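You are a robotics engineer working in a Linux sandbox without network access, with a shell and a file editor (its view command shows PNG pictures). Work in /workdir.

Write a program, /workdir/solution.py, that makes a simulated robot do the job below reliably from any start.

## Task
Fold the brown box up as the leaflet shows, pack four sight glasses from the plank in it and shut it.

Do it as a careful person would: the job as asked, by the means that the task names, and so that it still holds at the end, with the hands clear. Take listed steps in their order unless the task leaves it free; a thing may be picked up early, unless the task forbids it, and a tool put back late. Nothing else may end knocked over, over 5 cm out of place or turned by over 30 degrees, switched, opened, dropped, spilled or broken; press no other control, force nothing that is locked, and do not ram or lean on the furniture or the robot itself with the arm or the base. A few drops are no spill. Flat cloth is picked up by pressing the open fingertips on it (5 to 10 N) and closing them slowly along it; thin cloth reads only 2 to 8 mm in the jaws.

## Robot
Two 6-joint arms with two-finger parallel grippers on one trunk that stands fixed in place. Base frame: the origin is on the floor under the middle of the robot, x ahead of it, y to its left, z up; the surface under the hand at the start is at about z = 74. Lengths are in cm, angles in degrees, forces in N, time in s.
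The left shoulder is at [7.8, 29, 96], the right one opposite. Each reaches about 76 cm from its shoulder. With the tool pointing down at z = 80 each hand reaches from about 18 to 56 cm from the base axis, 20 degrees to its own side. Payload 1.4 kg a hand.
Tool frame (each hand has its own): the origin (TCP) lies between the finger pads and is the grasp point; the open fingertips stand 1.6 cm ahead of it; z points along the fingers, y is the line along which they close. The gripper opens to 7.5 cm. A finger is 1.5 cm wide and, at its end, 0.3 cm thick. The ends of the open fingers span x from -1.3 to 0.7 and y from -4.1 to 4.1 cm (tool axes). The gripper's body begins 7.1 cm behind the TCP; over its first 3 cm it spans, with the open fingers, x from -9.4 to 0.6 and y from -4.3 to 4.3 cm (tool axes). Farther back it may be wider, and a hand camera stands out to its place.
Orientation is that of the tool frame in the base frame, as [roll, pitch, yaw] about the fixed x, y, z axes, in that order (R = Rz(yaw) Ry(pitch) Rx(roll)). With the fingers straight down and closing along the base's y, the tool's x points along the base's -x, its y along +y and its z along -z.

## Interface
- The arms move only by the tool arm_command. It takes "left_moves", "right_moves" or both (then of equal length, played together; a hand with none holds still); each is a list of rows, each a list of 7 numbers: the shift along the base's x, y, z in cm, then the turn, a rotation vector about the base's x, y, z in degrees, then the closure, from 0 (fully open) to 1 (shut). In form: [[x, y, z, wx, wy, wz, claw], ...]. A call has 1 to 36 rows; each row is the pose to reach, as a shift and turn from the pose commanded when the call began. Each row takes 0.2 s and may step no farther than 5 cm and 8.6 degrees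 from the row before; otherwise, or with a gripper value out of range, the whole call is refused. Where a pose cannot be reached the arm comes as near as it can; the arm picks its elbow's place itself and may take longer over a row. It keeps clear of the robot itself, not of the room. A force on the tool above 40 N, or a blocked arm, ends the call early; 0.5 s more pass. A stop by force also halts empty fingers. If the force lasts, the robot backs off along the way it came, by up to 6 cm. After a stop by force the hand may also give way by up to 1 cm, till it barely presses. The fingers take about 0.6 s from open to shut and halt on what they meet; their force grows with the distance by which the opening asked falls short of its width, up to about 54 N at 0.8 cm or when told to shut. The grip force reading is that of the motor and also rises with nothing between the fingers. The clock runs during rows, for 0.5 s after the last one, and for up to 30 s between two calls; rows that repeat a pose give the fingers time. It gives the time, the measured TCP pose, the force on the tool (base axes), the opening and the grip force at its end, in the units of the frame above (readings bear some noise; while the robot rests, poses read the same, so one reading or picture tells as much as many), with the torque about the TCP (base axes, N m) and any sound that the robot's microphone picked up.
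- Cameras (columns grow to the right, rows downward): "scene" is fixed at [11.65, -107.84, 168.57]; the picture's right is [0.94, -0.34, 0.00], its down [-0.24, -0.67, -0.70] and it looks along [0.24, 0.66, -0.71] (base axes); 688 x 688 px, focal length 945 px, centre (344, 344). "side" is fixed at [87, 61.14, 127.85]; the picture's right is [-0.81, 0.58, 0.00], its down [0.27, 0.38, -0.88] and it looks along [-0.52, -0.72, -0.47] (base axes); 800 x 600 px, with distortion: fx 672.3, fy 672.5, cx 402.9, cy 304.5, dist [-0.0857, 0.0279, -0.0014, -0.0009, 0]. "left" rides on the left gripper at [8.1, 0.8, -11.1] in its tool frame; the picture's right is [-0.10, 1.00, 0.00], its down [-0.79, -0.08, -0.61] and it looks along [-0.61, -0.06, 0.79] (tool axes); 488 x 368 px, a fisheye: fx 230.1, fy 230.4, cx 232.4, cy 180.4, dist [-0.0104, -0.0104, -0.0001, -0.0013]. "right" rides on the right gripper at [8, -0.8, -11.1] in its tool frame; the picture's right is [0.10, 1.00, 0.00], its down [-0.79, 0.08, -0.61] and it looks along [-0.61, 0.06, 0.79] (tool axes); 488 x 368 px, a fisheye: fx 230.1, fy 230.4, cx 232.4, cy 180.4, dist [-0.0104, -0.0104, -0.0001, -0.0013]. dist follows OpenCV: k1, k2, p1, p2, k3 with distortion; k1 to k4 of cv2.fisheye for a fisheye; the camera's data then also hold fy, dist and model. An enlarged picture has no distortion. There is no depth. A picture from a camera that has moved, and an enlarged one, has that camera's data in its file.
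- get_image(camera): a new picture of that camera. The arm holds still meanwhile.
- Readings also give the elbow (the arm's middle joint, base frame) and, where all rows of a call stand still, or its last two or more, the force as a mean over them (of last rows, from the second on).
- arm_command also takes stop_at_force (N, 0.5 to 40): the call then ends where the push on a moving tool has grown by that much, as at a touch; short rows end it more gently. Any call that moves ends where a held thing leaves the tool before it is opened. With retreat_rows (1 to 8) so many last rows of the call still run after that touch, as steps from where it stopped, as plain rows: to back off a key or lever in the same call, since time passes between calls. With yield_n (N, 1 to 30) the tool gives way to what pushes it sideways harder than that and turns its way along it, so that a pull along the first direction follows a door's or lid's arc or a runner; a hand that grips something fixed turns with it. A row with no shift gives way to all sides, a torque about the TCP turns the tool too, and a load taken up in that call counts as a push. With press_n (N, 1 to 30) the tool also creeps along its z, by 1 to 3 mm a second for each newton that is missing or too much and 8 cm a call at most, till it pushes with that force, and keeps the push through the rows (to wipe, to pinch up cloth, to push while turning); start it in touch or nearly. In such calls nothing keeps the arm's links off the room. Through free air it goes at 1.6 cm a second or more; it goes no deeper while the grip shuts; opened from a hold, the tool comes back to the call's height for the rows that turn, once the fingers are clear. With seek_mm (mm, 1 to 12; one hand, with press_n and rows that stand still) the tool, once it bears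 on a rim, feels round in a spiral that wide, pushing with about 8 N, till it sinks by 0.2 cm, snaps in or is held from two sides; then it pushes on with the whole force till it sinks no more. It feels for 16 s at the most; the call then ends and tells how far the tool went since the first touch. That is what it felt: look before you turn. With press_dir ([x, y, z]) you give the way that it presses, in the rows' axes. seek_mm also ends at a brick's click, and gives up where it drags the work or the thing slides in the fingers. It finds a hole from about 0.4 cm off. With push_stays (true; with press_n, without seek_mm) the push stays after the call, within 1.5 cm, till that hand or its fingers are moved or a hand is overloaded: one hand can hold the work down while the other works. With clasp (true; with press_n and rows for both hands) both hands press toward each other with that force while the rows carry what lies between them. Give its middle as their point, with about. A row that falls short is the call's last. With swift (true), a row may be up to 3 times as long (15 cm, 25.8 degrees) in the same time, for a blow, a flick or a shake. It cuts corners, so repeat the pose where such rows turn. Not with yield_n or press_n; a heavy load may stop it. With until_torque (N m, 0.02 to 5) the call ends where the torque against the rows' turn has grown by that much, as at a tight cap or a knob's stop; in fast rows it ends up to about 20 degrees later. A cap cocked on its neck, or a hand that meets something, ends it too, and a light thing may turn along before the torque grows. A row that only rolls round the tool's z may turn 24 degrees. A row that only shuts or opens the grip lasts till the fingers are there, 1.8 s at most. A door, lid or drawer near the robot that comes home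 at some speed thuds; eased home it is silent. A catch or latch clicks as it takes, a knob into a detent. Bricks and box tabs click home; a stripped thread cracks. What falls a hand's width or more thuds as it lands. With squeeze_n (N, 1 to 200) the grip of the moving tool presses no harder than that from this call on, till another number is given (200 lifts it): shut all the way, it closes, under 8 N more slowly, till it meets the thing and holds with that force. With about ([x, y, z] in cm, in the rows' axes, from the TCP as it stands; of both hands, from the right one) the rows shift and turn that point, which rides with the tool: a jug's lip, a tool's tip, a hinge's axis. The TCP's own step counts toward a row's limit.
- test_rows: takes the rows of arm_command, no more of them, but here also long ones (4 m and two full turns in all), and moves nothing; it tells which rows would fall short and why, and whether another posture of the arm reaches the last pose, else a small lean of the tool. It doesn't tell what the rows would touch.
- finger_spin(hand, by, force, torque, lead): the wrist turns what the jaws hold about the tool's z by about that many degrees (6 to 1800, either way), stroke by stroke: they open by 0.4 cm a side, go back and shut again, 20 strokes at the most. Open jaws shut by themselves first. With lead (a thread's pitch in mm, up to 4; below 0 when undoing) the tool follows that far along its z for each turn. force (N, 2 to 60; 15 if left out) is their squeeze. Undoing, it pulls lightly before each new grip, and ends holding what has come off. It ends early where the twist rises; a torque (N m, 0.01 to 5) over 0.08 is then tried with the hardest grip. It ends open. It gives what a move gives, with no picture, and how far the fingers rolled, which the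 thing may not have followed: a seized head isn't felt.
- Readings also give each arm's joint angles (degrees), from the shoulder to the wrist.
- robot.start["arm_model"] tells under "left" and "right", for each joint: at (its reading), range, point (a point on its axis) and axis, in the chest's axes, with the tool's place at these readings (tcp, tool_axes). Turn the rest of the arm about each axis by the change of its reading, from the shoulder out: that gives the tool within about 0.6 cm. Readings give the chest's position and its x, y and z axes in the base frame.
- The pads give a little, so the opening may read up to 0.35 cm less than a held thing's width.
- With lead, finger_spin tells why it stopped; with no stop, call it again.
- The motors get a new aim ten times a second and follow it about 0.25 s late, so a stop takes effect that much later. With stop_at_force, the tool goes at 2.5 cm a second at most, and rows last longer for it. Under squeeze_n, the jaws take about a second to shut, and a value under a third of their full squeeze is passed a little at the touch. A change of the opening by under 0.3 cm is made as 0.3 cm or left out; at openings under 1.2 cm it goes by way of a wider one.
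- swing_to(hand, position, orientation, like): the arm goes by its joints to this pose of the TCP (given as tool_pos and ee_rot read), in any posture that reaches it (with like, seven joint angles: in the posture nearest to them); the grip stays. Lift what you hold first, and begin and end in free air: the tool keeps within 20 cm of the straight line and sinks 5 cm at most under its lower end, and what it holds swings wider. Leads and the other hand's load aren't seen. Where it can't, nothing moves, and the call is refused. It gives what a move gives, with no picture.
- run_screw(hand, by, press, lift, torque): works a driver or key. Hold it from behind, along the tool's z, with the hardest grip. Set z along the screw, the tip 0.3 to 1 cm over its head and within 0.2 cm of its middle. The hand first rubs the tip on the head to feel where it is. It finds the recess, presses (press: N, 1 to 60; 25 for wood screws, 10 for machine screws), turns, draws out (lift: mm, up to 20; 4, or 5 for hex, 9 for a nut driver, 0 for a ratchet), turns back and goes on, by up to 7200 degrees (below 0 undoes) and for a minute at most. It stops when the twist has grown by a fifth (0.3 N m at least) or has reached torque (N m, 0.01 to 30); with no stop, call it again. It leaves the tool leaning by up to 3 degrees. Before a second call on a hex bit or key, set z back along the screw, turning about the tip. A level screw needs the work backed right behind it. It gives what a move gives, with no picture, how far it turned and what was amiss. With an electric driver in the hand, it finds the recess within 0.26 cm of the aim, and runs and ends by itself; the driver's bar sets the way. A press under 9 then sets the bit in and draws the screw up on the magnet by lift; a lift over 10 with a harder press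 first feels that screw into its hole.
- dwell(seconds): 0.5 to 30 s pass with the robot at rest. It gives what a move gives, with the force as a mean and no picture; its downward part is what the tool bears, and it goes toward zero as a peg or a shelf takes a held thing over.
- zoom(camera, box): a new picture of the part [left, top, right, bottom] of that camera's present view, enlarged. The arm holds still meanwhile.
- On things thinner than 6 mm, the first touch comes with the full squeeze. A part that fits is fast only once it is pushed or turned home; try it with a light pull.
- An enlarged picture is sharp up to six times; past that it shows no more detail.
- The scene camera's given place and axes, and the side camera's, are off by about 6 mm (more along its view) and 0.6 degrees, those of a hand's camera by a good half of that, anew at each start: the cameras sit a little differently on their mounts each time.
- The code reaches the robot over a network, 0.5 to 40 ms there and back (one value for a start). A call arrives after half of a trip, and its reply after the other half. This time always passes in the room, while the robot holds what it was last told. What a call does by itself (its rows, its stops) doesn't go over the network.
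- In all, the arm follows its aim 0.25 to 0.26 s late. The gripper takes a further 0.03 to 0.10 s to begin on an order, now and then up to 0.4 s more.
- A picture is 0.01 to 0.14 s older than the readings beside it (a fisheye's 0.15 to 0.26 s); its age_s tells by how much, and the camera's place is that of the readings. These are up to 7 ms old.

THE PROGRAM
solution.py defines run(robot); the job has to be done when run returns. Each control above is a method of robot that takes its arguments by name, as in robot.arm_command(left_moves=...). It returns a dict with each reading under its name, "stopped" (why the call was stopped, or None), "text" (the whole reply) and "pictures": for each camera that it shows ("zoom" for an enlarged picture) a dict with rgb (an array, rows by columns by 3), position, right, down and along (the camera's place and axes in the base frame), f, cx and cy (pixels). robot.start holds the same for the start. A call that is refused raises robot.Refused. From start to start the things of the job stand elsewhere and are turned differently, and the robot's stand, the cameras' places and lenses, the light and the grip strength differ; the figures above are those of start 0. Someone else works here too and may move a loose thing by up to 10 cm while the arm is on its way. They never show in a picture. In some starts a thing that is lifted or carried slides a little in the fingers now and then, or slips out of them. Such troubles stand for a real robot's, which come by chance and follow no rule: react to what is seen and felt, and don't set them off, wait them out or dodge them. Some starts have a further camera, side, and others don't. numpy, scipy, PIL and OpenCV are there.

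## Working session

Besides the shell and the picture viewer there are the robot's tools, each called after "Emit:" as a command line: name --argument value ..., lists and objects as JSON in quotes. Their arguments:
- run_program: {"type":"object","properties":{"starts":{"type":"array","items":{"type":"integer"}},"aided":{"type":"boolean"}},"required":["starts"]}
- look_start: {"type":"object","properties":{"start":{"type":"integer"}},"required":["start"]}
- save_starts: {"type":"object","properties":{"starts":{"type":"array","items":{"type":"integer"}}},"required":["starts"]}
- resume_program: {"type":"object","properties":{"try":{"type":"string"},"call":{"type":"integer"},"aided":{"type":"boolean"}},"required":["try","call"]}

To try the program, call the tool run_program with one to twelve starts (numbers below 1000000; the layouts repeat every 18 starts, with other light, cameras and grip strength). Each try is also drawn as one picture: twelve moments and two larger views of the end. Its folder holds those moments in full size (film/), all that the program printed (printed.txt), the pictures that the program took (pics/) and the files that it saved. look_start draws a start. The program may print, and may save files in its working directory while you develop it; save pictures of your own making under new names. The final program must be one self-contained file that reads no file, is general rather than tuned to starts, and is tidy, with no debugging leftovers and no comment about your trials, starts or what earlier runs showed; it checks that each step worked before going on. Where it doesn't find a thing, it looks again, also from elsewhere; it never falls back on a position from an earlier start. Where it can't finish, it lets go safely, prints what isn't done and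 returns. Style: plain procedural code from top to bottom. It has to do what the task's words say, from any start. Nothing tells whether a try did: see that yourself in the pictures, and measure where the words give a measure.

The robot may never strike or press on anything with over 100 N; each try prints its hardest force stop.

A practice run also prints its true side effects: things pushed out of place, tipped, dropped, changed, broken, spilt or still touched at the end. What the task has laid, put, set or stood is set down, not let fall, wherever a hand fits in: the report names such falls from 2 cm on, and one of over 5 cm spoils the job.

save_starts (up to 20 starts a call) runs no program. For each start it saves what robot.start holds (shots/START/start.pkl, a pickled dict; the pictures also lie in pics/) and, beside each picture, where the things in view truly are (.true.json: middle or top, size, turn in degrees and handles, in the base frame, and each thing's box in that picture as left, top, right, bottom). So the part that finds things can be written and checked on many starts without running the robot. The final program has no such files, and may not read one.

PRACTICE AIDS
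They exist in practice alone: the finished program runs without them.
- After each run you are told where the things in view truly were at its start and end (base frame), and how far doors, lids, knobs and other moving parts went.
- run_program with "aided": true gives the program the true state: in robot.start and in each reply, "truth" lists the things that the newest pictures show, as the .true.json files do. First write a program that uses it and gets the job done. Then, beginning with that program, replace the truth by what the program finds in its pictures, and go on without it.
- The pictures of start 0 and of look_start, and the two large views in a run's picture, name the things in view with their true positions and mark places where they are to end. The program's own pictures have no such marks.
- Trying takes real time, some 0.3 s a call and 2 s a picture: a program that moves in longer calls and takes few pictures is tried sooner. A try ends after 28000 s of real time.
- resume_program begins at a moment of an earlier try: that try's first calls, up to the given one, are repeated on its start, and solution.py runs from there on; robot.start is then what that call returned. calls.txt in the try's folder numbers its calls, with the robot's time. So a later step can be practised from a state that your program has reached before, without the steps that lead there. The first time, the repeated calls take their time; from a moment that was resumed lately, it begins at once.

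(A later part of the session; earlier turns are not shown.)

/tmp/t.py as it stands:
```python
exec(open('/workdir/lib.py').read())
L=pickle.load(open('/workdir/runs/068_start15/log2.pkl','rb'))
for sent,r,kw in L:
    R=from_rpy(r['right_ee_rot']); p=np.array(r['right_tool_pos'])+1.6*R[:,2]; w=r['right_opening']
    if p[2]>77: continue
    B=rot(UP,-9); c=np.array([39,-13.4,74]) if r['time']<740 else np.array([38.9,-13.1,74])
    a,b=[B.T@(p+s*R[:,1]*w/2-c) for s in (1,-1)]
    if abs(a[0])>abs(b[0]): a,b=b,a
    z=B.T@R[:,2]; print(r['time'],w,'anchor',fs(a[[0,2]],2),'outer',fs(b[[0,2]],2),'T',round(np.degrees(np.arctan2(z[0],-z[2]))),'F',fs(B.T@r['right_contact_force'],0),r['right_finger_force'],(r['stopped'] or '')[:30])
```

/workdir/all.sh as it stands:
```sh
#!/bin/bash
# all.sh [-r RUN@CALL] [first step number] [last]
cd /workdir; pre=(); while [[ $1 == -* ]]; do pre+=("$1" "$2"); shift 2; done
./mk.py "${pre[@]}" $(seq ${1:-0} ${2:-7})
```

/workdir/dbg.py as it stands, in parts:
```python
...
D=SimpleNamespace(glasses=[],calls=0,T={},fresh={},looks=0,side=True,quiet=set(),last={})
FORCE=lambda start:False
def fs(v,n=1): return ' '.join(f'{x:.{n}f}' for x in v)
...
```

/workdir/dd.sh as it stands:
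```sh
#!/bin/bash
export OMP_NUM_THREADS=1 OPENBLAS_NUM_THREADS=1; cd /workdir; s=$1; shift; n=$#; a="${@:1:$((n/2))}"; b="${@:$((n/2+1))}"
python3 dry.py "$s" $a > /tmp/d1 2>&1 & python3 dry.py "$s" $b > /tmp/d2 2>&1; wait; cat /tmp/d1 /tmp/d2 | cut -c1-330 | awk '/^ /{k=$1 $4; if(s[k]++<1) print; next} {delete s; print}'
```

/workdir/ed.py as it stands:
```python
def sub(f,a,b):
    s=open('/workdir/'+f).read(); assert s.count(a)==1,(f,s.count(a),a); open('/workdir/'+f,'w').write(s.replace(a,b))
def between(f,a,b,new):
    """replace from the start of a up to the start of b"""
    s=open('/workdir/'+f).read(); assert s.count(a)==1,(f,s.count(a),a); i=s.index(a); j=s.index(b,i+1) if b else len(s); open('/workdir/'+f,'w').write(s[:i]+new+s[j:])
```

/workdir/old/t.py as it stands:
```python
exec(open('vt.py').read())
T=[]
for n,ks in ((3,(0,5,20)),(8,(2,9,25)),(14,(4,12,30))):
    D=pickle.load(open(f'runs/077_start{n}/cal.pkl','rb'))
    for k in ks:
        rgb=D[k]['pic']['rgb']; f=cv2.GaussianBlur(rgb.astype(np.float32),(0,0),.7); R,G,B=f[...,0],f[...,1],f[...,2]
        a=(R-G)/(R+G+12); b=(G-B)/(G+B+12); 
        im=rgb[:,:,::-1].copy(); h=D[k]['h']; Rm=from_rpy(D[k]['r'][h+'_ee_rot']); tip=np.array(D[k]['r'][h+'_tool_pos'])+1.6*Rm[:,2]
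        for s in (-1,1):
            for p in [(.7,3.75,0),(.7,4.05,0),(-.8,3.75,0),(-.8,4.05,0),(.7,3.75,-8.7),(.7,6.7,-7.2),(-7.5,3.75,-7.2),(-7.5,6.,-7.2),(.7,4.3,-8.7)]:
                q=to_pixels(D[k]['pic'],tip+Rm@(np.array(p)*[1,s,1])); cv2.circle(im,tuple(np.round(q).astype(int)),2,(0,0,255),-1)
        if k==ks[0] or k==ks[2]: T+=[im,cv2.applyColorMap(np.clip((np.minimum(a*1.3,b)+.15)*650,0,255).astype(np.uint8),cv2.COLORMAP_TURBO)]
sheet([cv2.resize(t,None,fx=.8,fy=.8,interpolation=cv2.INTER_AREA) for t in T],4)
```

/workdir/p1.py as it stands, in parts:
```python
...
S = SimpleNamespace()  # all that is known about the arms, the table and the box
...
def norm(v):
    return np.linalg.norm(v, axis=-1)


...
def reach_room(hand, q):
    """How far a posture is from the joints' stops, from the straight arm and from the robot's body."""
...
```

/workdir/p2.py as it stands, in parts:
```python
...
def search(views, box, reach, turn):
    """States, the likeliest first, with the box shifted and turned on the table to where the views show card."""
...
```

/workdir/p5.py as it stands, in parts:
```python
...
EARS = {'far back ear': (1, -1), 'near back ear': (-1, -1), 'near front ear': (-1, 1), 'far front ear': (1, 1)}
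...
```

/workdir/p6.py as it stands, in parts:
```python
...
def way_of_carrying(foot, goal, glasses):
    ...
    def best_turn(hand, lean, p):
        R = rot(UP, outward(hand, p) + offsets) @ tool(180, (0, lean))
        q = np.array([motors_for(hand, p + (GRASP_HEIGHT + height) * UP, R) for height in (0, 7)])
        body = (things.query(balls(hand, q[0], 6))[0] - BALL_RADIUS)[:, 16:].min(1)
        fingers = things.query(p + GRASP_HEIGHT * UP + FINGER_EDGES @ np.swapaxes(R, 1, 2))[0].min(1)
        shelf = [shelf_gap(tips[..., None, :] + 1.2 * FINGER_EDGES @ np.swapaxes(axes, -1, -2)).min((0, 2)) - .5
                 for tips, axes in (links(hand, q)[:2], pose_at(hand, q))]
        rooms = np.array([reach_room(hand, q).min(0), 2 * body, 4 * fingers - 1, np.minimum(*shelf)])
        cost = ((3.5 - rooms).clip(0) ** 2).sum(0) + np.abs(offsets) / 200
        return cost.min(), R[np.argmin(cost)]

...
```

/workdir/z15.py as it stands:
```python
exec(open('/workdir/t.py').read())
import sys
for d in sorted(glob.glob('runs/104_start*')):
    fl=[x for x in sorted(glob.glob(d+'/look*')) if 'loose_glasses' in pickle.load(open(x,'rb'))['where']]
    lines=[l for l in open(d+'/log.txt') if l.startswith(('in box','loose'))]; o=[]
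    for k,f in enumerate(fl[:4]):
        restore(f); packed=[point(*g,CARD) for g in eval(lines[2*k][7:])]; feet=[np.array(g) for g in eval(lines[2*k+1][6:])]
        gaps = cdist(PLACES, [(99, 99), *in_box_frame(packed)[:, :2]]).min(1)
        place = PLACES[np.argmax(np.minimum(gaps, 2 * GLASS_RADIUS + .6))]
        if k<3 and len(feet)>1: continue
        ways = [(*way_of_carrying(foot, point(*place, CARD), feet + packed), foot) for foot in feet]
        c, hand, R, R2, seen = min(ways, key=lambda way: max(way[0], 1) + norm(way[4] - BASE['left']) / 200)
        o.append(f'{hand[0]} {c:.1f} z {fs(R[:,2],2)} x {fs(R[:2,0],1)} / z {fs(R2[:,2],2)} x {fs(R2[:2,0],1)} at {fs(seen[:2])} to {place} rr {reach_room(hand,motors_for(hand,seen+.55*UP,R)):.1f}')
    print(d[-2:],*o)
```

```bash
cd /workdir; grep -E "^in box|^loose|^way" runs/104_start54/log.txt | cut -c1-150; grep -c "^loose \[\]" runs/104*/log.txt | tr '\n' ' '; cat dry.py | head -60; cat dry_extra.py
```

```text
in box [[-6.7, 16.0]]
loose [[34.0, 14.4, 74.8], [34.0, 6.6, 74.8], [33.9, 22.1, 74.8]]
way left 4.3 0.36 -0.10 -0.93 33.9 22.1 74.8
in box [[-6.6, 16.0], [4.0, -3.6]]
loose [[34.0, 14.3, 74.8], [34.0, 6.5, 74.8]]
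way left 4.3 0.26 -0.14 -0.96 34.0 14.3 74.8
in box [[-6.6, 16.0], [-2.3, -3.8], [4.1, -3.8]]
loose [[34.0, 6.5, 74.8]]
way left 4.2 0.22 -0.19 -0.96 34.0 6.5 74.8
in box [[3.9, 2.6], [-2.4, -3.8], [4.1, -3.8]]
loose []
loose [[33.7, 30.0, 74.8]]
way left 4.5 0.21 0.00 -0.98 33.7 30.0 74.8
in box [[-2.4, 2.9], [4.0, 2.5], [-2.4, -4.0], [4.1, -3.7]]
runs/104_start54/log.txt:1 runs/104_start56/log.txt:0 runs/104_start57/log.txt:0 runs/104_start59/log.txt:0 runs/104_start60/log.txt:0 runs/104_start61/log.txt:0 runs/104_start62/log.txt:0 runs/104_start65/log.txt:0 runs/104_start67/log.txt:0 runs/104_start68/log.txt:0 runs/104_start70/log.txt:0 runs/104_start71/log.txt:0 """dry.py 'steps' starts... : kinematic dry run"""
exec(open('/workdir/t.py').read())
import traceback
def fs(v,n=1): return ' '.join(f'{x:.{n}f}' for x in v)
def where(): return ' '.join(f'{f.name}:{f.lineno}' for f in traceback.extract_stack() if f.filename[:2] in ('p4','p5','p6','p7'))
worst={}
class Fake:
    class Refused(Exception): pass
    def __init__(s,start): s.start=start; s.r={k:v for k,v in start.items() if k not in ('pictures','arm_model')}; s.r['stopped']=None
    def arm_command(s,**k):
        q={}
        for h in HANDS:
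            p,R=read_pose(h,s.r); m=k.get(h+'_moves')
            if not m: continue
            m=np.array(m); Rs=from_rotvec(m[:,3:6])@R; tcp=p-1.6*R[:,2]+m[:,:3]; q[h]=solve(h,tcp+1.6*Rs[...,2],Rs,0)
            s.r[h+'_tool_pos']=list(tcp[-1]); s.r[h+'_ee_rot']=list(Rotation.from_matrix(Rs[-1]).as_euler('xyz',degrees=True)); s.r[h+'_opening']=max(OPEN*(1-m[-1,6]),.5); s.r[h+'_finger_force']=0
            w=where(); a=worst.setdefault((w,h),[9,9,0]); rr=reach_room(h,q[h]); a[2]=q[h][np.argmin(rr)] if rr.min()<a[0] else a[2]; a[0]=min(a[0],rr.min()); a[1]=min(a[1],arm_gap(h,q[h],OPEN*(1-m[:,6].mean())).min())
        return dict(s.r)
    def dwell(s,**k): return dict(s.r)
def see(*a,**k): return []
def flap_angle(v,n): return S.box[n]
def peek(*a): pass
def show(*a): pass
def touch_down(hand,z): move(hand,dict(p=S.aim[hand]['p']-UP))
def press(hand,n,tries=0): move(hand,dict(F=n*UP)); S.heard+='click click'*(n==19)
def trim(*a): pass
def keep_pressing(hand,n): return n*UP
def load_centre(h): return ZERO
_pw,_bw=prise_wall,bend_wall
def prise_wall(s,e): _pw(s,e); S.box[SIDES[s]]=15; S.box['x']-=s
def bend_wall(s,e,d): _bw(s,e,d); S.box[SIDES[s]]+=33; S.box['x']-=s
_print=print
exec(open('dry_extra.py').read())
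for n in sys.argv[2:]:
    st,th=shot(n); t=th['brown box']; S.error={n:np.zeros(15) for n in (*HANDS,'scene','side')}
    views=[make_view(k,p,st) for k,p in st['pictures'].items()]
    begin(Fake(st)); S.box.update(x=t['centre'][0],y=t['centre'][1],z=0.,psi=t['yaw']%360-180); map_table(views); TH=th
    real=glob.glob(f'runs/*_start{n}/cp*calibrate*')
    if real: s=pickle.load(open(sorted(real)[-1],'rb'))[0]; S.clear,S.edge=s['clear'],s['edge']
    else:
        cells=np.stack([*np.indices(MAP_SHAPE)*MAP_STEP+MAP_ORIGIN[:,None,None]],-1); gl=[t['centre'][:2] for f in glob.glob(f'shots/{n}/pics/*.true.json') for t in json.load(open(f))['things'] if t['name']=='sight glass']
        pl=[t['centre'][:2] for f in glob.glob(f'shots/{n}/pics/*.true.json') for t in json.load(open(f))['things'] if 'plug' in t['name']]
        d=cdist(cells.reshape(-1,2),gl).min(1)-4.5
        if pl: d=np.minimum(d,cdist(cells.reshape(-1,2),pl).min(1)-1)
        d=np.minimum(d,S.edge+39-cells[...,0].ravel())
        S.clear=np.float32(d.clip(0).reshape(MAP_SHAPE))
    worst.clear(); out=[]; print=lambda *a,**k:out.extend(a) if type(a[0])==str and a[0] in FLAPS else 0
    park('right')
    for step in sys.argv[1].split(';'):
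        try: exec(step)
        except Trouble as e: out.append(f'TROUBLE {e} {[f"{f.name}:{f.lineno}" for f in traceback.extract_tb(e.__traceback__)][2:]}'); break
        out.append(fs([S.box[k] for k in ('x','y','psi')],0)+' |')
    print=_print; print(n,'edge',S.edge,*out)
    for (w,h),a in worst.items():
        if a[0]<1.5 or a[1]<.8: print('     ',h[0],fs(a[:2]),w,'q',fs(a[2],0))
def glass_truth(*a): pass
def glass_near(hand,foot): return foot
def holds_glass(h): return True
def true_glasses(): return sorted([np.array(g)-UP for g in {tuple(t['centre']) for f in glob.glob(f'shots/{n}/pics/*.true.json') for t in json.load(open(f))['things'] if t['name']=='sight glass'}],key=lambda g:g[0])
def glasses_in_box():
    if getattr(S,'n',None)!=n: S.n=n; S.left=true_glasses(); S.k=0
    watch('left', point(0, 2, 2), (110, 125, 140, 95), (65, 55), (36, 42))
    return [point(*p,.3) for p in PLACES[:S.k]],[]
def loose_glasses(v):
    for u,v in ((0, 24), (-12, 26), (12, 30), (0, 44), (0, 8), (0, -12),(0,24))[:7 if S.k==3 else 1]: watch('left', point(u, v, 2), (110, 125, 140, 155, 170, 95), (65, 55), (36, 42))
    return S.left
_ci=close_in
def close_in(hand,foot,R):
    out.append(f'{hand[0]}{foot[0]:.0f}/{np.degrees(np.arccos(-R[2,2]))*np.sign(R[2,0]*-1+1e-9):.0f}'); S.left=[g for g in S.left if g is not foot]; S.k+=1; return _ci(hand,foot,R)
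def skip():
    S.box.update({name: 90. for name in PANELS if 'ear' in name or name in ('far','near','front','top','inner')}); S.box.update(free_place(max(38,S.edge+11),-12,-8)); S.box.update({'far wing':95,'near wing':95,'tuck':55,'back':24}); stand_by('left'); stand_by('right')
def walls():
    S.box.update(near=80.,far=80.); S.box.update(free_place(max(42, S.edge + 10), -18, -6)); stand_by('left')
def probe():
    for a in (30,45,60,75,90,105):

        out.append(str(a)+':'+' '.join(fs(reach_room('right',motors_for('right',*tip_poses([spot(0,v,z,tool(a+90,(a,lean)),w=0.) for v,z in ((-35,10),(-33,2.2),(-27.5,2.2),(-23,10))]))),0)+',' for lean in (55,48,40)))
```

```bash
cd /workdir; python3 - <<'E'
from ed import *
sub('z15.py',"""    lines=[l for l in open(d+'/log.txt') if l.startswith(('in box','loose'))]; o=[]
""","""    lines=[l for l in open(d+'/log.txt') if l.startswith(('in box','loose')) and not l.startswith('loose []')]; o=[]
""")
sub('z15.py',"for g in eval(lines[2*k][7:])]","for g in eval(lines[2*k][7:]) if max(map(abs,g))<6]")
E
python3 z15.py; cat >> dry_extra.py <<'E'
D=SimpleNamespace(force=False)
def prebent(): S.box.update(front=48.,top=44.,inner=52.,**dict.fromkeys(EARS,88.))
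E
./dd.sh "walls();turn_ears_in();prebent();make_front()" 0 2 4 5 7 9 13 14 16 17
```

```text
54 l 0.2 z 0.22 -0.19 -0.96 x -0.7 0.6 / z 0.01 -0.29 -0.96 x -0.0 1.0 at 34.0 6.5 to [3.3 3.1] rr 6.7 l 0.0 z 0.21 0.00 -0.98 x -1.0 0.0 / z 0.13 -0.16 -0.98 x -0.6 0.8 at 33.7 30.0 to [-3.3  3.1] rr 4.8
56 l 0.5 z 0.27 -0.11 -0.96 x -0.9 0.3 / z -0.06 -0.29 -0.96 x 0.2 0.9 at 55.6 10.8 to [-3.3  3.1] rr 9.6
57
59 l 6.2 z -0.21 0.08 -0.97 x -0.9 0.4 / z 0.05 0.22 -0.97 x 0.2 1.0 at 22.3 15.8 to [-4.   3.5] rr 3.5
60 l 0.1 z 0.28 -0.10 -0.96 x -0.9 0.3 / z 0.18 -0.23 -0.96 x -0.6 0.8 at 55.2 12.9 to [-3.3  3.1] rr 10.7
61 l 1.0 z -0.05 -0.00 -1.00 x -1.0 -0.1 / z -0.01 0.05 -1.00 x -0.1 1.0 at 21.9 7.4 to [-3.3  3.1] rr 3.0
62 l 0.7 z 0.28 -0.08 -0.96 x -0.9 0.3 / z -0.06 -0.29 -0.96 x 0.2 0.9 at 56.5 15.2 to [-3.3  3.1] rr 8.8
65 l 0.3 z 0.25 -0.14 -0.96 x -0.8 0.5 / z 0.18 -0.23 -0.96 x -0.6 0.8 at 50.8 4.7 to [-3.3  3.1] rr 12.5
67
68 l 1.1 z -0.14 0.01 -0.99 x -1.0 0.1 / z 0.02 0.14 -0.99 x 0.2 1.0 at 21.3 14.4 to [-3.3  3.1] rr 3.4
70 l 0.3 z 0.32 -0.19 -0.93 x -0.8 0.5 / z 0.03 -0.37 -0.93 x -0.1 0.9 at 53.5 1.8 to [-3.3  3.1] rr 11.1
71 l 0.3 z 0.35 -0.13 -0.93 x -0.9 0.3 / z -0.06 -0.37 -0.93 x 0.2 0.9 at 59.7 10.5 to [-3.3  3.1] rr 7.3
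0 edge 20.0 42 -18 -16 | 38 -19 -8 | 38 -19 -8 | 38 -14 -5 |
2 edge 25.5 42 -18 -6 | 40 -17 -3 | 40 -17 -3 | 40 -14 -5 |
4 edge 24.5 41 -25 -6 | 41 -25 -6 | 41 -25 -6 | 40 -16 -5 |
5 edge 14.0 38 -15 -21 | 38 -15 -21 | 38 -15 -21 | 38 -12 -20 |
7 edge 15.5 42 -19 -6 | 40 -19 -3 | 40 -19 -3 | 40 -14 -5 |
9 edge 20.5 42 -21 -1 | 40 -21 -3 | 40 -21 -3 | 40 -14 -5 |
13 edge 30.5 42 -21 -6 | 40 -21 -3 | 40 -21 -3 | 40 -14 -5 |
14 edge 15.0 41 -18 -6 | 41 -18 -6 | 41 -18 -6 | 40 -14 -5 |
16 edge 23.0 42 -25 -1 | 40 -25 -3 | 40 -25 -3 | 40 -16 0 |
17 edge 29.5 42 -18 -6 | 40 -17 -3 | 40 -17 -3 | 40 -14 -5 |
```

```bash
cd /workdir; python3 - <<'E'
from ed import *
import re
sub('p6.py',"np.array([reach_room(hand, q).min(0), 2 * body","np.array([reach_room(hand, q).min(0) - S.retries, 2 * body")
k=[[float(x) for x in re.search(r' l ([\d.-]+) ([\d.-]+) ([\d.-]+)',open(f'runs/104_start{s}/trace.txt').readline()).groups()] for s in (57,59,67)]
sub('dbg.py',"FORCE=lambda start:False",f"FORCE=lambda start:min(norm(np.array({k})-start['left_tool_pos']))>.3 and round(start['left_tool_pos'][0]*100)%4>0")
E
mkdir -p old/v15; cp p?.py dbg.py old/v15/; ./all.sh
```

```text
(no output)
```

Emit:
run_program --starts '[57,59,67,72,73,74,76,79,81,83,85,89]' --aided true

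```text
start 57: the program ran to its end; ended at 1283 s after 962 calls; force stops 2, the hardest at 40 N; side effects: none; picture: runs/105_start57/film.png
truly, at the start (base frame, cm): brown box middle [39.5, -18.9, 74.1], turned 171.0 degrees; sight glass middle [50.7, 9.3, 75.8], turned 118.0 degrees; brown box inside top [39.5, -19.0, 74.3], turned 171.0 degrees; sight glass middle [34.7, 9.8, 75.8], turned 38.0 degrees; sight glass middle [26.7, 10.0, 75.8], turned -2.0 degrees; sight glass middle [42.7, 9.6, 75.8], turned 78.0 degrees; plank middle [38.7, 9.7, 74.4], turned -92.0 degrees; brown box right side middle [29.4, -17.2, 74.1], turned to 0.0 degrees (shut 90.0, open 0.0); brown box right front ear middle [31.2, -6.3, 74.1], turned to -0.0 degrees (shut 90.0, open 0.0); brown box inner wall middle [42.1, -3.3, 74.1], turned to 0.0 degrees (shut 90.0, open 0.0); brown box wall top middle [41.7, -5.7, 74.1], turned to -0.0 degrees (shut 90.0, open 0.0); brown box front wall middle [41.3, -8.2, 74.1], turned to -0.0 degrees (shut 90.0, open 0.0); brown box right back ear middle [27.6, -27.8, 74.1], turned to 0.0 degrees (shut 90.0, open 0.0); brown box back wall middle [37.8, -29.5, 74.1], turned to -0.0 degrees (shut 90.0, open 0.0); brown box left side middle [49.7, -20.5, 74.1], turned to 0.0 degrees (shut 90.0, open 0.0); brown box left front ear middle [51.5, -9.7, 74.1], turned to -0.0 degrees (shut 90.0, open 0.0)
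truly, at the end (base frame, cm): brown box inside top [38.4, -11.1, 74.3], turned 169.0 degrees; plank middle [38.7, 9.7, 74.4], turned -92.0 degrees; brown box back wall middle [36.7, -19.5, 76.3], turned to 87.4 degrees (shut 90.0, open 0.0); brown box wall top middle [40.0, -2.7, 78.5], turned to 85.5 degrees (shut 90.0, open 0.0); brown box lid middle [38.3, -11.6, 78.1], turned to 94.9 degrees (shut 90.0, open 0.0); brown box right lid wing middle [30.9, -10.0, 76.5], turned to 95.4 degrees (shut 90.0, open 0.0); brown box front wall middle [40.0, -2.4, 76.3], turned to 89.3 degrees (shut 90.0, open 0.0); brown box right side middle [30.4, -9.4, 76.3], turned to 89.6 degrees (shut 90.0, open 0.0); brown box inner wall middle [39.9, -3.1, 76.4], turned to 93.5 degrees (shut 90.0, open 0.0); brown box left side middle [46.4, -12.5, 76.3], turned to 89.5 degrees (shut 90.0, open 0.0); duster middle [59.8, 21.9, 76.0], its own corners [[48.0, 22.4, 74.1], [60.1, 27.8, 74.1], [71.0, 13.9, 76.5], [67.8, 23.3, 75.8]], 21% lying open; white plug middle [49.6, -51.5, 74.6], turned -90.0 degrees; white plug middle [49.6, -54.5, 74.6], turned -90.0 degrees; red plug middle [49.8, -57.5, 74.6], turned -90.0 degrees; red plug middle [49.8, -60.5, 74.6], turned -90.0 degrees; white lead middle [59.8, -53.0, 74.3]
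truly, parts that move: brown box right side turns from 90 (shut) to 0 (open) degrees: 0 at the start, -0.1 to 142 on the way, 89.6 at the end; brown box right front ear turns from 90 (shut) to 0 (open) degrees: -0 at the start, -16.9 to 159.6 on the way, 89.5 at the end; brown box inner wall turns from 90 (shut) to 0 (open) degrees: 0 at the start, 0 to 109.3 on the way, 93.5 at the end; brown box wall top turns from 90 (shut) to 0 (open) degrees: -0 at the start, -0.1 to 97 on the way, 85.5 at the end; brown box front wall turns from 90 (shut) to 0 (open) degrees: -0 at the start, -0.2 to 90.8 on the way, 89.3 at the end; brown box right back ear turns from 90 (shut) to 0 (open) degrees: 0 at the start, -17.3 to 168 on the way, 89.7 at the end; brown box back wall turns from 90 (shut) to 0 (open) degrees: -0 at the start, -3.2 to 90.6 on the way, 87.4 at the end; brown box left side turns from 90 (shut) to 0 (open) degrees: 0 at the start, 0 to 138.5 on the way, 89.5 at the end

start 59: the program ran to its end; ended at 1256 s after 918 calls; force stops 0; side effects: none; picture: runs/105_start59/film.png
truly, at the start (base frame, cm): brown box middle [34.1, -11.3, 74.1], turned 148.0 degrees; sight glass middle [38.9, 15.9, 75.8], turned 80.0 degrees; brown box inside top [34.1, -11.4, 74.3], turned 148.0 degrees; sight glass middle [22.9, 15.8, 75.8], turned 0.0 degrees; sight glass middle [30.9, 15.9, 75.8], turned 40.0 degrees; sight glass middle [46.9, 16.0, 75.8], turned 120.0 degrees; brown box right side middle [25.4, -5.9, 74.1], turned to 0.0 degrees (shut 90.0, open 0.0); brown box front wall middle [39.8, -2.1, 74.1], turned to -0.0 degrees (shut 90.0, open 0.0); plank middle [34.9, 15.9, 74.4], turned -90.0 degrees; brown box right front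 ear middle [31.1, 3.5, 74.1], turned to -0.0 degrees (shut 90.0, open 0.0); brown box wall top middle [41.1, 0.0, 74.1], turned to -0.0 degrees (shut 90.0, open 0.0); brown box back wall middle [28.5, -20.5, 74.1], turned to -0.0 degrees (shut 90.0, open 0.0); brown box left side middle [42.9, -16.7, 74.1], turned to 0.0 degrees (shut 90.0, open 0.0); brown box inner wall middle [42.4, 2.1, 74.1], turned to 0.0 degrees (shut 90.0, open 0.0); brown box right back ear middle [19.7, -15.1, 74.1], turned to 0.0 degrees (shut 90.0, open 0.0); brown box left front ear middle [48.7, -7.3, 74.1], turned to -0.0 degrees (shut 90.0, open 0.0)
truly, at the end (base frame, cm): brown box middle [37.6, -9.0, 74.1], turned 171.0 degrees; brown box inside top [37.6, -9.2, 74.3], turned 171.0 degrees; plank middle [34.9, 15.9, 74.4], turned -90.0 degrees; brown box back wall middle [36.2, -17.7, 76.3], turned to 87.5 degrees (shut 90.0, open 0.0); brown box lid middle [37.5, -9.7, 78.1], turned to 94.8 degrees (shut 90.0, open 0.0); brown box wall top middle [38.9, -0.8, 78.5], turned to 82.3 degrees (shut 90.0, open 0.0); brown box front wall middle [39.0, -0.5, 76.3], turned to 89.4 degrees (shut 90.0, open 0.0); brown box right lid wing middle [30.1, -8.3, 76.5], turned to 95.6 degrees (shut 90.0, open 0.0); brown box inner wall middle [38.9, -1.2, 76.4], turned to 96.7 degrees (shut 90.0, open 0.0); brown box right side middle [29.5, -7.7, 76.3], turned to 89.5 degrees (shut 90.0, open 0.0); brown box left lid wing middle [45.0, -10.7, 76.5], turned to 95.0 degrees (shut 90.0, open 0.0); white plug middle [44.6, -41.3, 74.6], turned -91.0 degrees; brown box left side middle [45.7, -10.3, 76.3], turned to 89.5 degrees (shut 90.0, open 0.0); white plug middle [44.6, -44.6, 74.6], turned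 -91.0 degrees; duster middle [54.8, 31.9, 76.0], its own corners [[43.0, 32.4, 74.1], [55.1, 37.8, 74.1], [66.0, 23.9, 76.5], [62.8, 33.3, 75.8]], 21% lying open; red plug middle [44.8, -47.5, 74.6], turned -90.0 degrees
truly, parts that move: brown box right side turns from 90 (shut) to 0 (open) degrees: 0 at the start, 0 to 143.1 on the way, 89.5 at the end; brown box front wall turns from 90 (shut) to 0 (open) degrees: -0 at the start, -0 to 91 on the way, 89.4 at the end; brown box right front ear turns from 90 (shut) to 0 (open) degrees: -0 at the start, -20 to 156.7 on the way, 89.5 at the end; brown box wall top turns from 90 (shut) to 0 (open) degrees: -0 at the start, -0 to 97.7 on the way, 82.3 at the end; brown box back wall turns from 90 (shut) to 0 (open) degrees: -0 at the start, -7 to 90.6 on the way, 87.5 at the end; brown box left side turns from 90 (shut) to 0 (open) degrees: 0 at the start, 0 to 139.5 on the way, 89.5 at the end; brown box inner wall turns from 90 (shut) to 0 (open) degrees: 0 at the start, 0 to 111.1 on the way, 96.7 at the end; brown box right back ear turns from 90 (shut) to 0 (open) degrees: 0 at the start, -20.4 to 166.5 on the way, 89.4 at the end

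start 67: the program ran to its end; ended at 1252 s after 921 calls; force stops 1, the hardest at 40 N; side effects: none; picture: runs/105_start67/film.png
truly, at the start (base frame, cm): brown box middle [46.6, -21.6, 74.1], turned 161.0 degrees; sight glass middle [60.7, 2.9, 75.8], turned 115.0 degrees; brown box inside top [46.5, -21.8, 74.3], turned 161.0 degrees; sight glass middle [36.8, 5.1, 75.8], turned -5.0 degrees; sight glass middle [44.7, 4.4, 75.8], turned 35.0 degrees; sight glass middle [52.7, 3.6, 75.8], turned 75.0 degrees; brown box right back ear middle [33.4, -28.5, 74.1], turned to 0.0 degrees (shut 90.0, open 0.0); brown box right side middle [36.8, -18.3, 74.1], turned to 0.0 degrees (shut 90.0, open 0.0); brown box back wall middle [43.1, -31.9, 74.1], turned to -0.0 degrees (shut 90.0, open 0.0); brown box right lid wing middle [30.8, -38.9, 74.1], turned to 0.0 degrees (shut 90.0, open 0.0); brown box right front ear middle [40.3, -7.9, 74.1], turned to -0.0 degrees (shut 90.0, open 0.0); brown box lid middle [39.8, -41.6, 74.1], turned to 0.0 degrees (shut 90.0, open 0.0); brown box front wall middle [50.0, -11.4, 74.1], turned to -0.0 degrees (shut 90.0, open 0.0); brown box wall top middle [50.8, -9.0, 74.1], turned to 0.0 degrees (shut 90.0, open 0.0); brown box left back ear middle [52.9, -35.1, 74.1], turned to 0.0 degrees (shut 90.0, open 0.0); brown box left side middle [56.3, -24.9, 74.1], turned to 0.0 degrees (shut 90.0, open 0.0)
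truly, at the end (base frame, cm): brown box inside top [41.0, -11.9, 74.3], turned 170.0 degrees; brown box right back ear middle [34.0, -18.9, 76.3], turned to 89.4 degrees (shut 90.0, open 0.0); brown box back wall middle [39.5, -20.3, 76.3], turned to 87.3 degrees (shut 90.0, open 0.0); brown box wall top middle [42.5, -3.5, 78.5], turned to 87.2 degrees (shut 90.0, open 0.0); brown box lid middle [40.9, -12.4, 78.1], turned to 95.0 degrees (shut 90.0, open 0.0); plank middle [48.7, 4.0, 74.4], turned -95.0 degrees; brown box right lid wing middle [33.6, -10.8, 76.5], turned to 96.2 degrees (shut 90.0, open 0.0); brown box front wall middle [42.6, -3.1, 76.3], turned to 89.3 degrees (shut 90.0, open 0.0); brown box right side middle [33.0, -10.2, 76.3], turned to 89.6 degrees (shut 90.0, open 0.0); brown box inner wall middle [42.5, -3.8, 76.4], turned to 91.8 degrees (shut 90.0, open 0.0); brown box lid flap middle [42.4, -4.3, 76.1], turned to 84.5 degrees (shut 90.0, open 0.0); brown box left side middle [49.1, -13.1, 76.3], turned to 89.6 degrees (shut 90.0, open 0.0); duster middle [69.8, 16.9, 76.0], its own corners [[58.0, 17.4, 74.1], [70.1, 22.8, 74.1], [81.0, 8.9, 76.5], [77.8, 18.3, 75.8]], 21% lying open; white plug middle [59.6, -56.5, 74.6], turned -90.0 degrees
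truly, parts that move: brown box right back ear turns from 90 (shut) to 0 (open) degrees: 0 at the start, -3.7 to 167.7 on the way, 89.4 at the end; brown box right side turns from 90 (shut) to 0 (open) degrees: 0 at the start, 0 to 138.1 on the way, 89.6 at the end; brown box back wall turns from 90 (shut) to 0 (open) degrees: -0 at the start, -1.7 to 90.6 on the way, 87.3 at the end; brown box right lid wing turns from 90 (shut) to 0 (open) degrees: 0 at the start, 0 to 172 on the way, 96.2 at the end; brown box right front ear turns from 90 (shut) to 0 (open) degrees: -0 at the start, -4.3 to 159.6 on the way, 89.5 at the end; brown box lid turns from 90 (shut) to 0 (open) degrees: 0 at the start, -1.3 to 95.1 on the way, 95 at the end; brown box front wall turns from 90 (shut) to 0 (open) degrees: -0 at the start, -0 to 91.5 on the way, 89.3 at the end; brown box wall top turns from 90 (shut) to 0 (open) degrees: 0 at the start, -0.1 to 96.7 on the way, 87.2 at the end

start 72: the program ran to its end; ended at 1350 s after 990 calls; force stops 1, the hardest at 40 N; side effects: none; picture: runs/105_start72/film.png
truly, at the start (base frame, cm): brown box middle [38.5, -18.0, 74.1], turned 163.0 degrees; sight glass middle [34.0, 21.6, 75.8], turned 170.0 degrees; brown box inside top [38.5, -18.2, 74.3], turned 163.0 degrees; sight glass middle [34.0, 13.6, 75.8], turned 130.0 degrees; sight glass middle [33.9, 29.6, 75.8], turned -150.0 degrees; sight glass middle [34.0, 5.6, 75.8], turned 90.0 degrees; plank middle [34.0, 17.6, 74.4], turned 0.0 degrees; brown box right front ear middle [32.0, -4.4, 74.1], turned to -0.0 degrees (shut 90.0, open 0.0); brown box right side middle [28.7, -14.9, 74.1], turned to 0.0 degrees (shut 90.0, open 0.0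); brown box front wall middle [41.8, -7.7, 74.1], turned to -0.0 degrees (shut 90.0, open 0.0); brown box wall top middle [42.5, -5.3, 74.1], turned to -0.0 degrees (shut 90.0, open 0.0); brown box inner wall middle [43.3, -3.0, 74.1], turned to 0.0 degrees (shut 90.0, open 0.0); brown box right back ear middle [25.5, -25.2, 74.1], turned to 0.0 degrees (shut 90.0, open 0.0); brown box left front ear middle [51.7, -10.6, 74.1], turned to -0.0 degrees (shut 90.0, open 0.0); brown box back wall middle [35.3, -28.3, 74.1], turned to -0.0 degrees (shut 90.0, open 0.0); brown box left side middle [48.4, -21.1, 74.1], turned to 0.0 degrees (shut 90.0, open 0.0)
truly, at the end (base frame, cm): brown box middle [38.9, -11.2, 74.1], turned 170.0 degrees; plank middle [34.0, 17.7, 74.4], turned 0.0 degrees; brown box back wall middle [37.5, -19.8, 76.3], turned to 87.3 degrees (shut 90.0, open 0.0); brown box left back ear middle [43.2, -20.4, 76.3], turned to 89.4 degrees (shut 90.0, open 0.0); brown box wall top middle [40.3, -3.0, 78.5], turned to 87.3 degrees (shut 90.0, open 0.0); brown box lid middle [38.8, -11.9, 78.1], turned to 95.0 degrees (shut 90.0, open 0.0); brown box right lid wing middle [31.4, -10.4, 76.5], turned to 95.7 degrees (shut 90.0, open 0.0); brown box front wall middle [40.4, -2.6, 76.3], turned to 89.3 degrees (shut 90.0, open 0.0); brown box right side middle [30.9, -9.8, 76.3], turned to 89.6 degrees (shut 90.0, open 0.0); brown box inner wall middle [40.2, -3.3, 76.4], turned to 91.7 degrees (shut 90.0, open 0.0); brown box left lid wing middle [46.3, -12.9, 76.5], turned to 94.3 degrees (shut 90.0, open 0.0); brown box left side middle [47.0, -12.6, 76.3], turned to 89.6 degrees (shut 90.0, open 0.0); white plug middle [49.6, -46.3, 74.6], turned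 -91.0 degrees; duster middle [59.8, 26.9, 76.0], its own corners [[48.0, 27.4, 74.1], [60.1, 32.8, 74.1], [71.0, 18.9, 76.5], [67.8, 28.3, 75.8]], 21% lying open; white plug middle [49.6, -49.5, 74.6], turned -90.0 degrees; red plug middle [49.8, -52.5, 74.6], turned -90.0 degrees
truly, parts that move: brown box right front ear turns from 90 (shut) to 0 (open) degrees: -0 at the start, -8.1 to 159.4 on the way, 89.5 at the end; brown box right side turns from 90 (shut) to 0 (open) degrees: 0 at the start, 0 to 138.3 on the way, 89.6 at the end; brown box front wall turns from 90 (shut) to 0 (open) degrees: -0 at the start, -0.5 to 90.9 on the way, 89.3 at the end; brown box wall top turns from 90 (shut) to 0 (open) degrees: -0 at the start, -0.2 to 97.8 on the way, 87.3 at the end; brown box inner wall turns from 90 (shut) to 0 (open) degrees: 0 at the start, -0.1 to 111.2 on the way, 91.7 at the end; brown box right back ear turns from 90 (shut) to 0 (open) degrees: 0 at the start, -9 to 167 on the way, 89.4 at the end; brown box left front ear turns from 90 (shut) to 0 (open) degrees: -0 at the start, -9.1 to 170.1 on the way, 89.6 at the end; brown box back wall turns from 90 (shut) to 0 (open) degrees: -0 at the start, -3.9 to 90.6 on the way, 87.3 at the end

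start 73: the program ran to its end; ended at 1416 s after 1036 calls; force stops 4, the hardest at 48 N; side effects: none; picture: runs/105_start73/film.png
truly, at the start (base frame, cm): brown box middle [41.3, -15.8, 74.1], turned -160.0 degrees; sight glass middle [47.3, 10.3, 75.8], turned 78.0 degrees; brown box inside top [41.4, -16.0, 74.3], turned -160.0 degrees; sight glass middle [31.3, 10.9, 75.8], turned -2.0 degrees; sight glass middle [55.3, 10.1, 75.8], turned 118.0 degrees; sight glass middle [39.3, 10.6, 75.8], turned 38.0 degrees; brown box right front ear middle [27.9, -9.0, 74.1], turned to -0.0 degrees (shut 90.0, open 0.0); brown box right side middle [31.6, -19.4, 74.1], turned to 0.0 degrees (shut 90.0, open 0.0); brown box front wall middle [37.6, -5.7, 74.1], turned to -0.0 degrees (shut 90.0, open 0.0); brown box wall top middle [36.8, -3.3, 74.1], turned to -0.0 degrees (shut 90.0, open 0.0); brown box inner wall middle [35.9, -1.0, 74.1], turned to 0.0 degrees (shut 90.0, open 0.0); brown box right back ear middle [35.3, -29.5, 74.1], turned to 0.0 degrees (shut 90.0, open 0.0); brown box back wall middle [45.0, -26.0, 74.1], turned to -0.0 degrees (shut 90.0, open 0.0); plank middle [43.3, 10.5, 74.4], turned -92.0 degrees; brown box left front ear middle [47.2, -2.0, 74.1], turned to -0.0 degrees (shut 90.0, open 0.0); brown box left side middle [51.0, -12.3, 74.1], turned to 0.0 degrees (shut 90.0, open 0.0)
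truly, at the end (base frame, cm): brown box middle [37.2, -12.8, 74.1], turned 167.0 degrees; sight glass middle [33.9, -16.3, 75.3], turned 13.0 degrees; sight glass middle [35.3, -9.1, 75.3], turned 83.0 degrees; brown box back wall middle [35.3, -21.3, 76.3], turned to 89.1 degrees (shut 90.0, open 0.0); plank middle [43.3, 10.5, 74.4], turned -92.0 degrees; brown box lid middle [37.1, -13.4, 79.3], turned to 85.1 degrees (shut 90.0, open 0.0); brown box left lid wing middle [46.3, -15.2, 79.5], turned to -8.3 degrees (shut 90.0, open 0.0); brown box right lid wing middle [29.8, -11.2, 77.7], turned to 92.0 degrees (shut 90.0, open 0.0); brown box right front ear middle [33.8, -3.4, 76.3], turned to 89.5 degrees (shut 90.0, open 0.0); brown box wall top middle [39.1, -4.7, 78.5], turned to 81.3 degrees (shut 90.0, open 0.0); brown box lid flap middle [39.0, -5.4, 78.4], turned to 92.7 degrees (shut 90.0, open 0.0); brown box right side middle [29.3, -11.0, 76.3], turned to 89.0 degrees (shut 90.0, open 0.0); brown box front wall middle [39.2, -4.4, 76.3], turned to 89.4 degrees (shut 90.0, open 0.0); brown box left side middle [45.2, -14.7, 76.3], turned to 88.9 degrees (shut 90.0, open 0.0); duster middle [64.8, 21.9, 76.0], its own corners [[53.0, 22.4, 74.1], [65.1, 27.8, 74.1], [76.0, 13.9, 76.5], [72.8, 23.3, 75.8]], 21% lying open; white plug middle [54.6, -51.5, 74.6], turned -90.0 degrees
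truly, parts that move: brown box right front ear turns from 90 (shut) to 0 (open) degrees: -0 at the start, -19.7 to 159.2 on the way, 89.5 at the end; brown box right side turns from 90 (shut) to 0 (open) degrees: 0 at the start, 0 to 143 on the way, 89 at the end; brown box front wall turns from 90 (shut) to 0 (open) degrees: -0 at the start, -0 to 90.9 on the way, 89.4 at the end; brown box wall top turns from 90 (shut) to 0 (open) degrees: -0 at the start, -0.1 to 95.8 on the way, 81.3 at the end; brown box inner wall turns from 90 (shut) to 0 (open) degrees: 0 at the start, -0.1 to 111.5 on the way, 97.6 at the end; brown box right back ear turns from 90 (shut) to 0 (open) degrees: 0 at the start, -19.9 to 167.6 on the way, 89.5 at the end; brown box back wall turns from 90 (shut) to 0 (open) degrees: -0 at the start, -2.2 to 91.7 on the way, 89.1 at the end; brown box left front ear turns from 90 (shut) to 0 (open) degrees: -0 at the start, -6.7 to 164.9 on the way, 89.5 at the end
TROUBLE gave up

start 74: the program ran to its end; ended at 1235 s after 891 calls; force stops 1, the hardest at 45 N; side effects: none; picture: runs/105_start74/film.png
truly, at the start (base frame, cm): brown box middle [44.3, -15.9, 74.1], turned -171.0 degrees; sight glass middle [32.2, 11.9, 75.8], turned -4.0 degrees; brown box inside top [44.3, -16.1, 74.3], turned -171.0 degrees; sight glass middle [48.2, 10.9, 75.8], turned 76.0 degrees; sight glass middle [40.2, 11.4, 75.8], turned 36.0 degrees; sight glass middle [56.2, 10.3, 75.8], turned 116.0 degrees; brown box right front ear middle [32.3, -6.7, 74.1], turned to -0.0 degrees (shut 90.0, open 0.0); brown box right side middle [34.1, -17.6, 74.1], turned to 0.0 degrees (shut 90.0, open 0.0); brown box front wall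 middle [42.5, -5.2, 74.1], turned to -0.0 degrees (shut 90.0, open 0.0); brown box wall top middle [42.1, -2.8, 74.1], turned to -0.0 degrees (shut 90.0, open 0.0); brown box inner wall middle [41.7, -0.4, 74.1], turned to 0.0 degrees (shut 90.0, open 0.0); brown box right back ear middle [35.8, -28.2, 74.1], turned to 0.0 degrees (shut 90.0, open 0.0); brown box back wall middle [46.0, -26.6, 74.1], turned to -0.0 degrees (shut 90.0, open 0.0); plank middle [44.2, 11.1, 74.4], turned -94.0 degrees; brown box left front ear middle [52.7, -3.4, 74.1], turned to -0.0 degrees (shut 90.0, open 0.0); brown box left side middle [54.5, -14.3, 74.1], turned to 0.0 degrees (shut 90.0, open 0.0)
truly, at the end (base frame, cm): brown box middle [37.8, -11.1, 74.1], turned 170.0 degrees; brown box back wall middle [36.2, -19.8, 76.3], turned to 87.3 degrees (shut 90.0, open 0.0); plank middle [44.2, 11.1, 74.4], turned -94.0 degrees; brown box lid middle [37.7, -11.8, 78.1], turned to 95.0 degrees (shut 90.0, open 0.0); brown box wall top middle [39.3, -2.9, 78.5], turned to 85.9 degrees (shut 90.0, open 0.0); brown box front wall middle [39.4, -2.6, 76.3], turned to 89.3 degrees (shut 90.0, open 0.0); brown box inner wall middle [39.2, -3.3, 76.4], turned to 93.2 degrees (shut 90.0, open 0.0); brown box right lid wing middle [30.3, -10.3, 76.5], turned to 95.4 degrees (shut 90.0, open 0.0); brown box left lid wing middle [45.1, -13.0, 76.5], turned to 95.2 degrees (shut 90.0, open 0.0); brown box right side middle [29.8, -9.7, 76.3], turned to 89.6 degrees (shut 90.0, open 0.0); brown box left side middle [45.8, -12.6, 76.3], turned to 89.6 degrees (shut 90.0, open 0.0); duster middle [64.8, 21.9, 76.0], its own corners [[53.0, 22.4, 74.1], [65.1, 27.8, 74.1], [76.0, 13.9, 76.5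], [72.8, 23.3, 75.8]], 21% lying open; white plug middle [54.6, -51.5, 74.6], turned -90.0 degrees; white plug middle [54.6, -54.5, 74.6], turned -90.0 degrees; red plug middle [54.8, -57.5, 74.6], turned -90.0 degrees
truly, parts that move: brown box right front ear turns from 90 (shut) to 0 (open) degrees: -0 at the start, -0.3 to 165.4 on the way, 89.5 at the end; brown box right side turns from 90 (shut) to 0 (open) degrees: 0 at the start, 0 to 134.2 on the way, 89.6 at the end; brown box front wall turns from 90 (shut) to 0 (open) degrees: -0 at the start, -0 to 91.1 on the way, 89.3 at the end; brown box wall top turns from 90 (shut) to 0 (open) degrees: -0 at the start, -0.1 to 97.1 on the way, 85.9 at the end; brown box inner wall turns from 90 (shut) to 0 (open) degrees: 0 at the start, -0.1 to 110.6 on the way, 93.2 at the end; brown box right back ear turns from 90 (shut) to 0 (open) degrees: 0 at the start, -0.2 to 167.1 on the way, 89.5 at the end; brown box back wall turns from 90 (shut) to 0 (open) degrees: -0 at the start, -1.3 to 90.6 on the way, 87.3 at the end; brown box left front ear turns from 90 (shut) to 0 (open) degrees: -0 at the start, -1.4 to 172 on the way, 89.5 at the end

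start 76: the program ran to its end; ended at 1528 s after 1139 calls; force stops 4, the hardest at 40 N; side effects: none; picture: runs/105_start76/film.png
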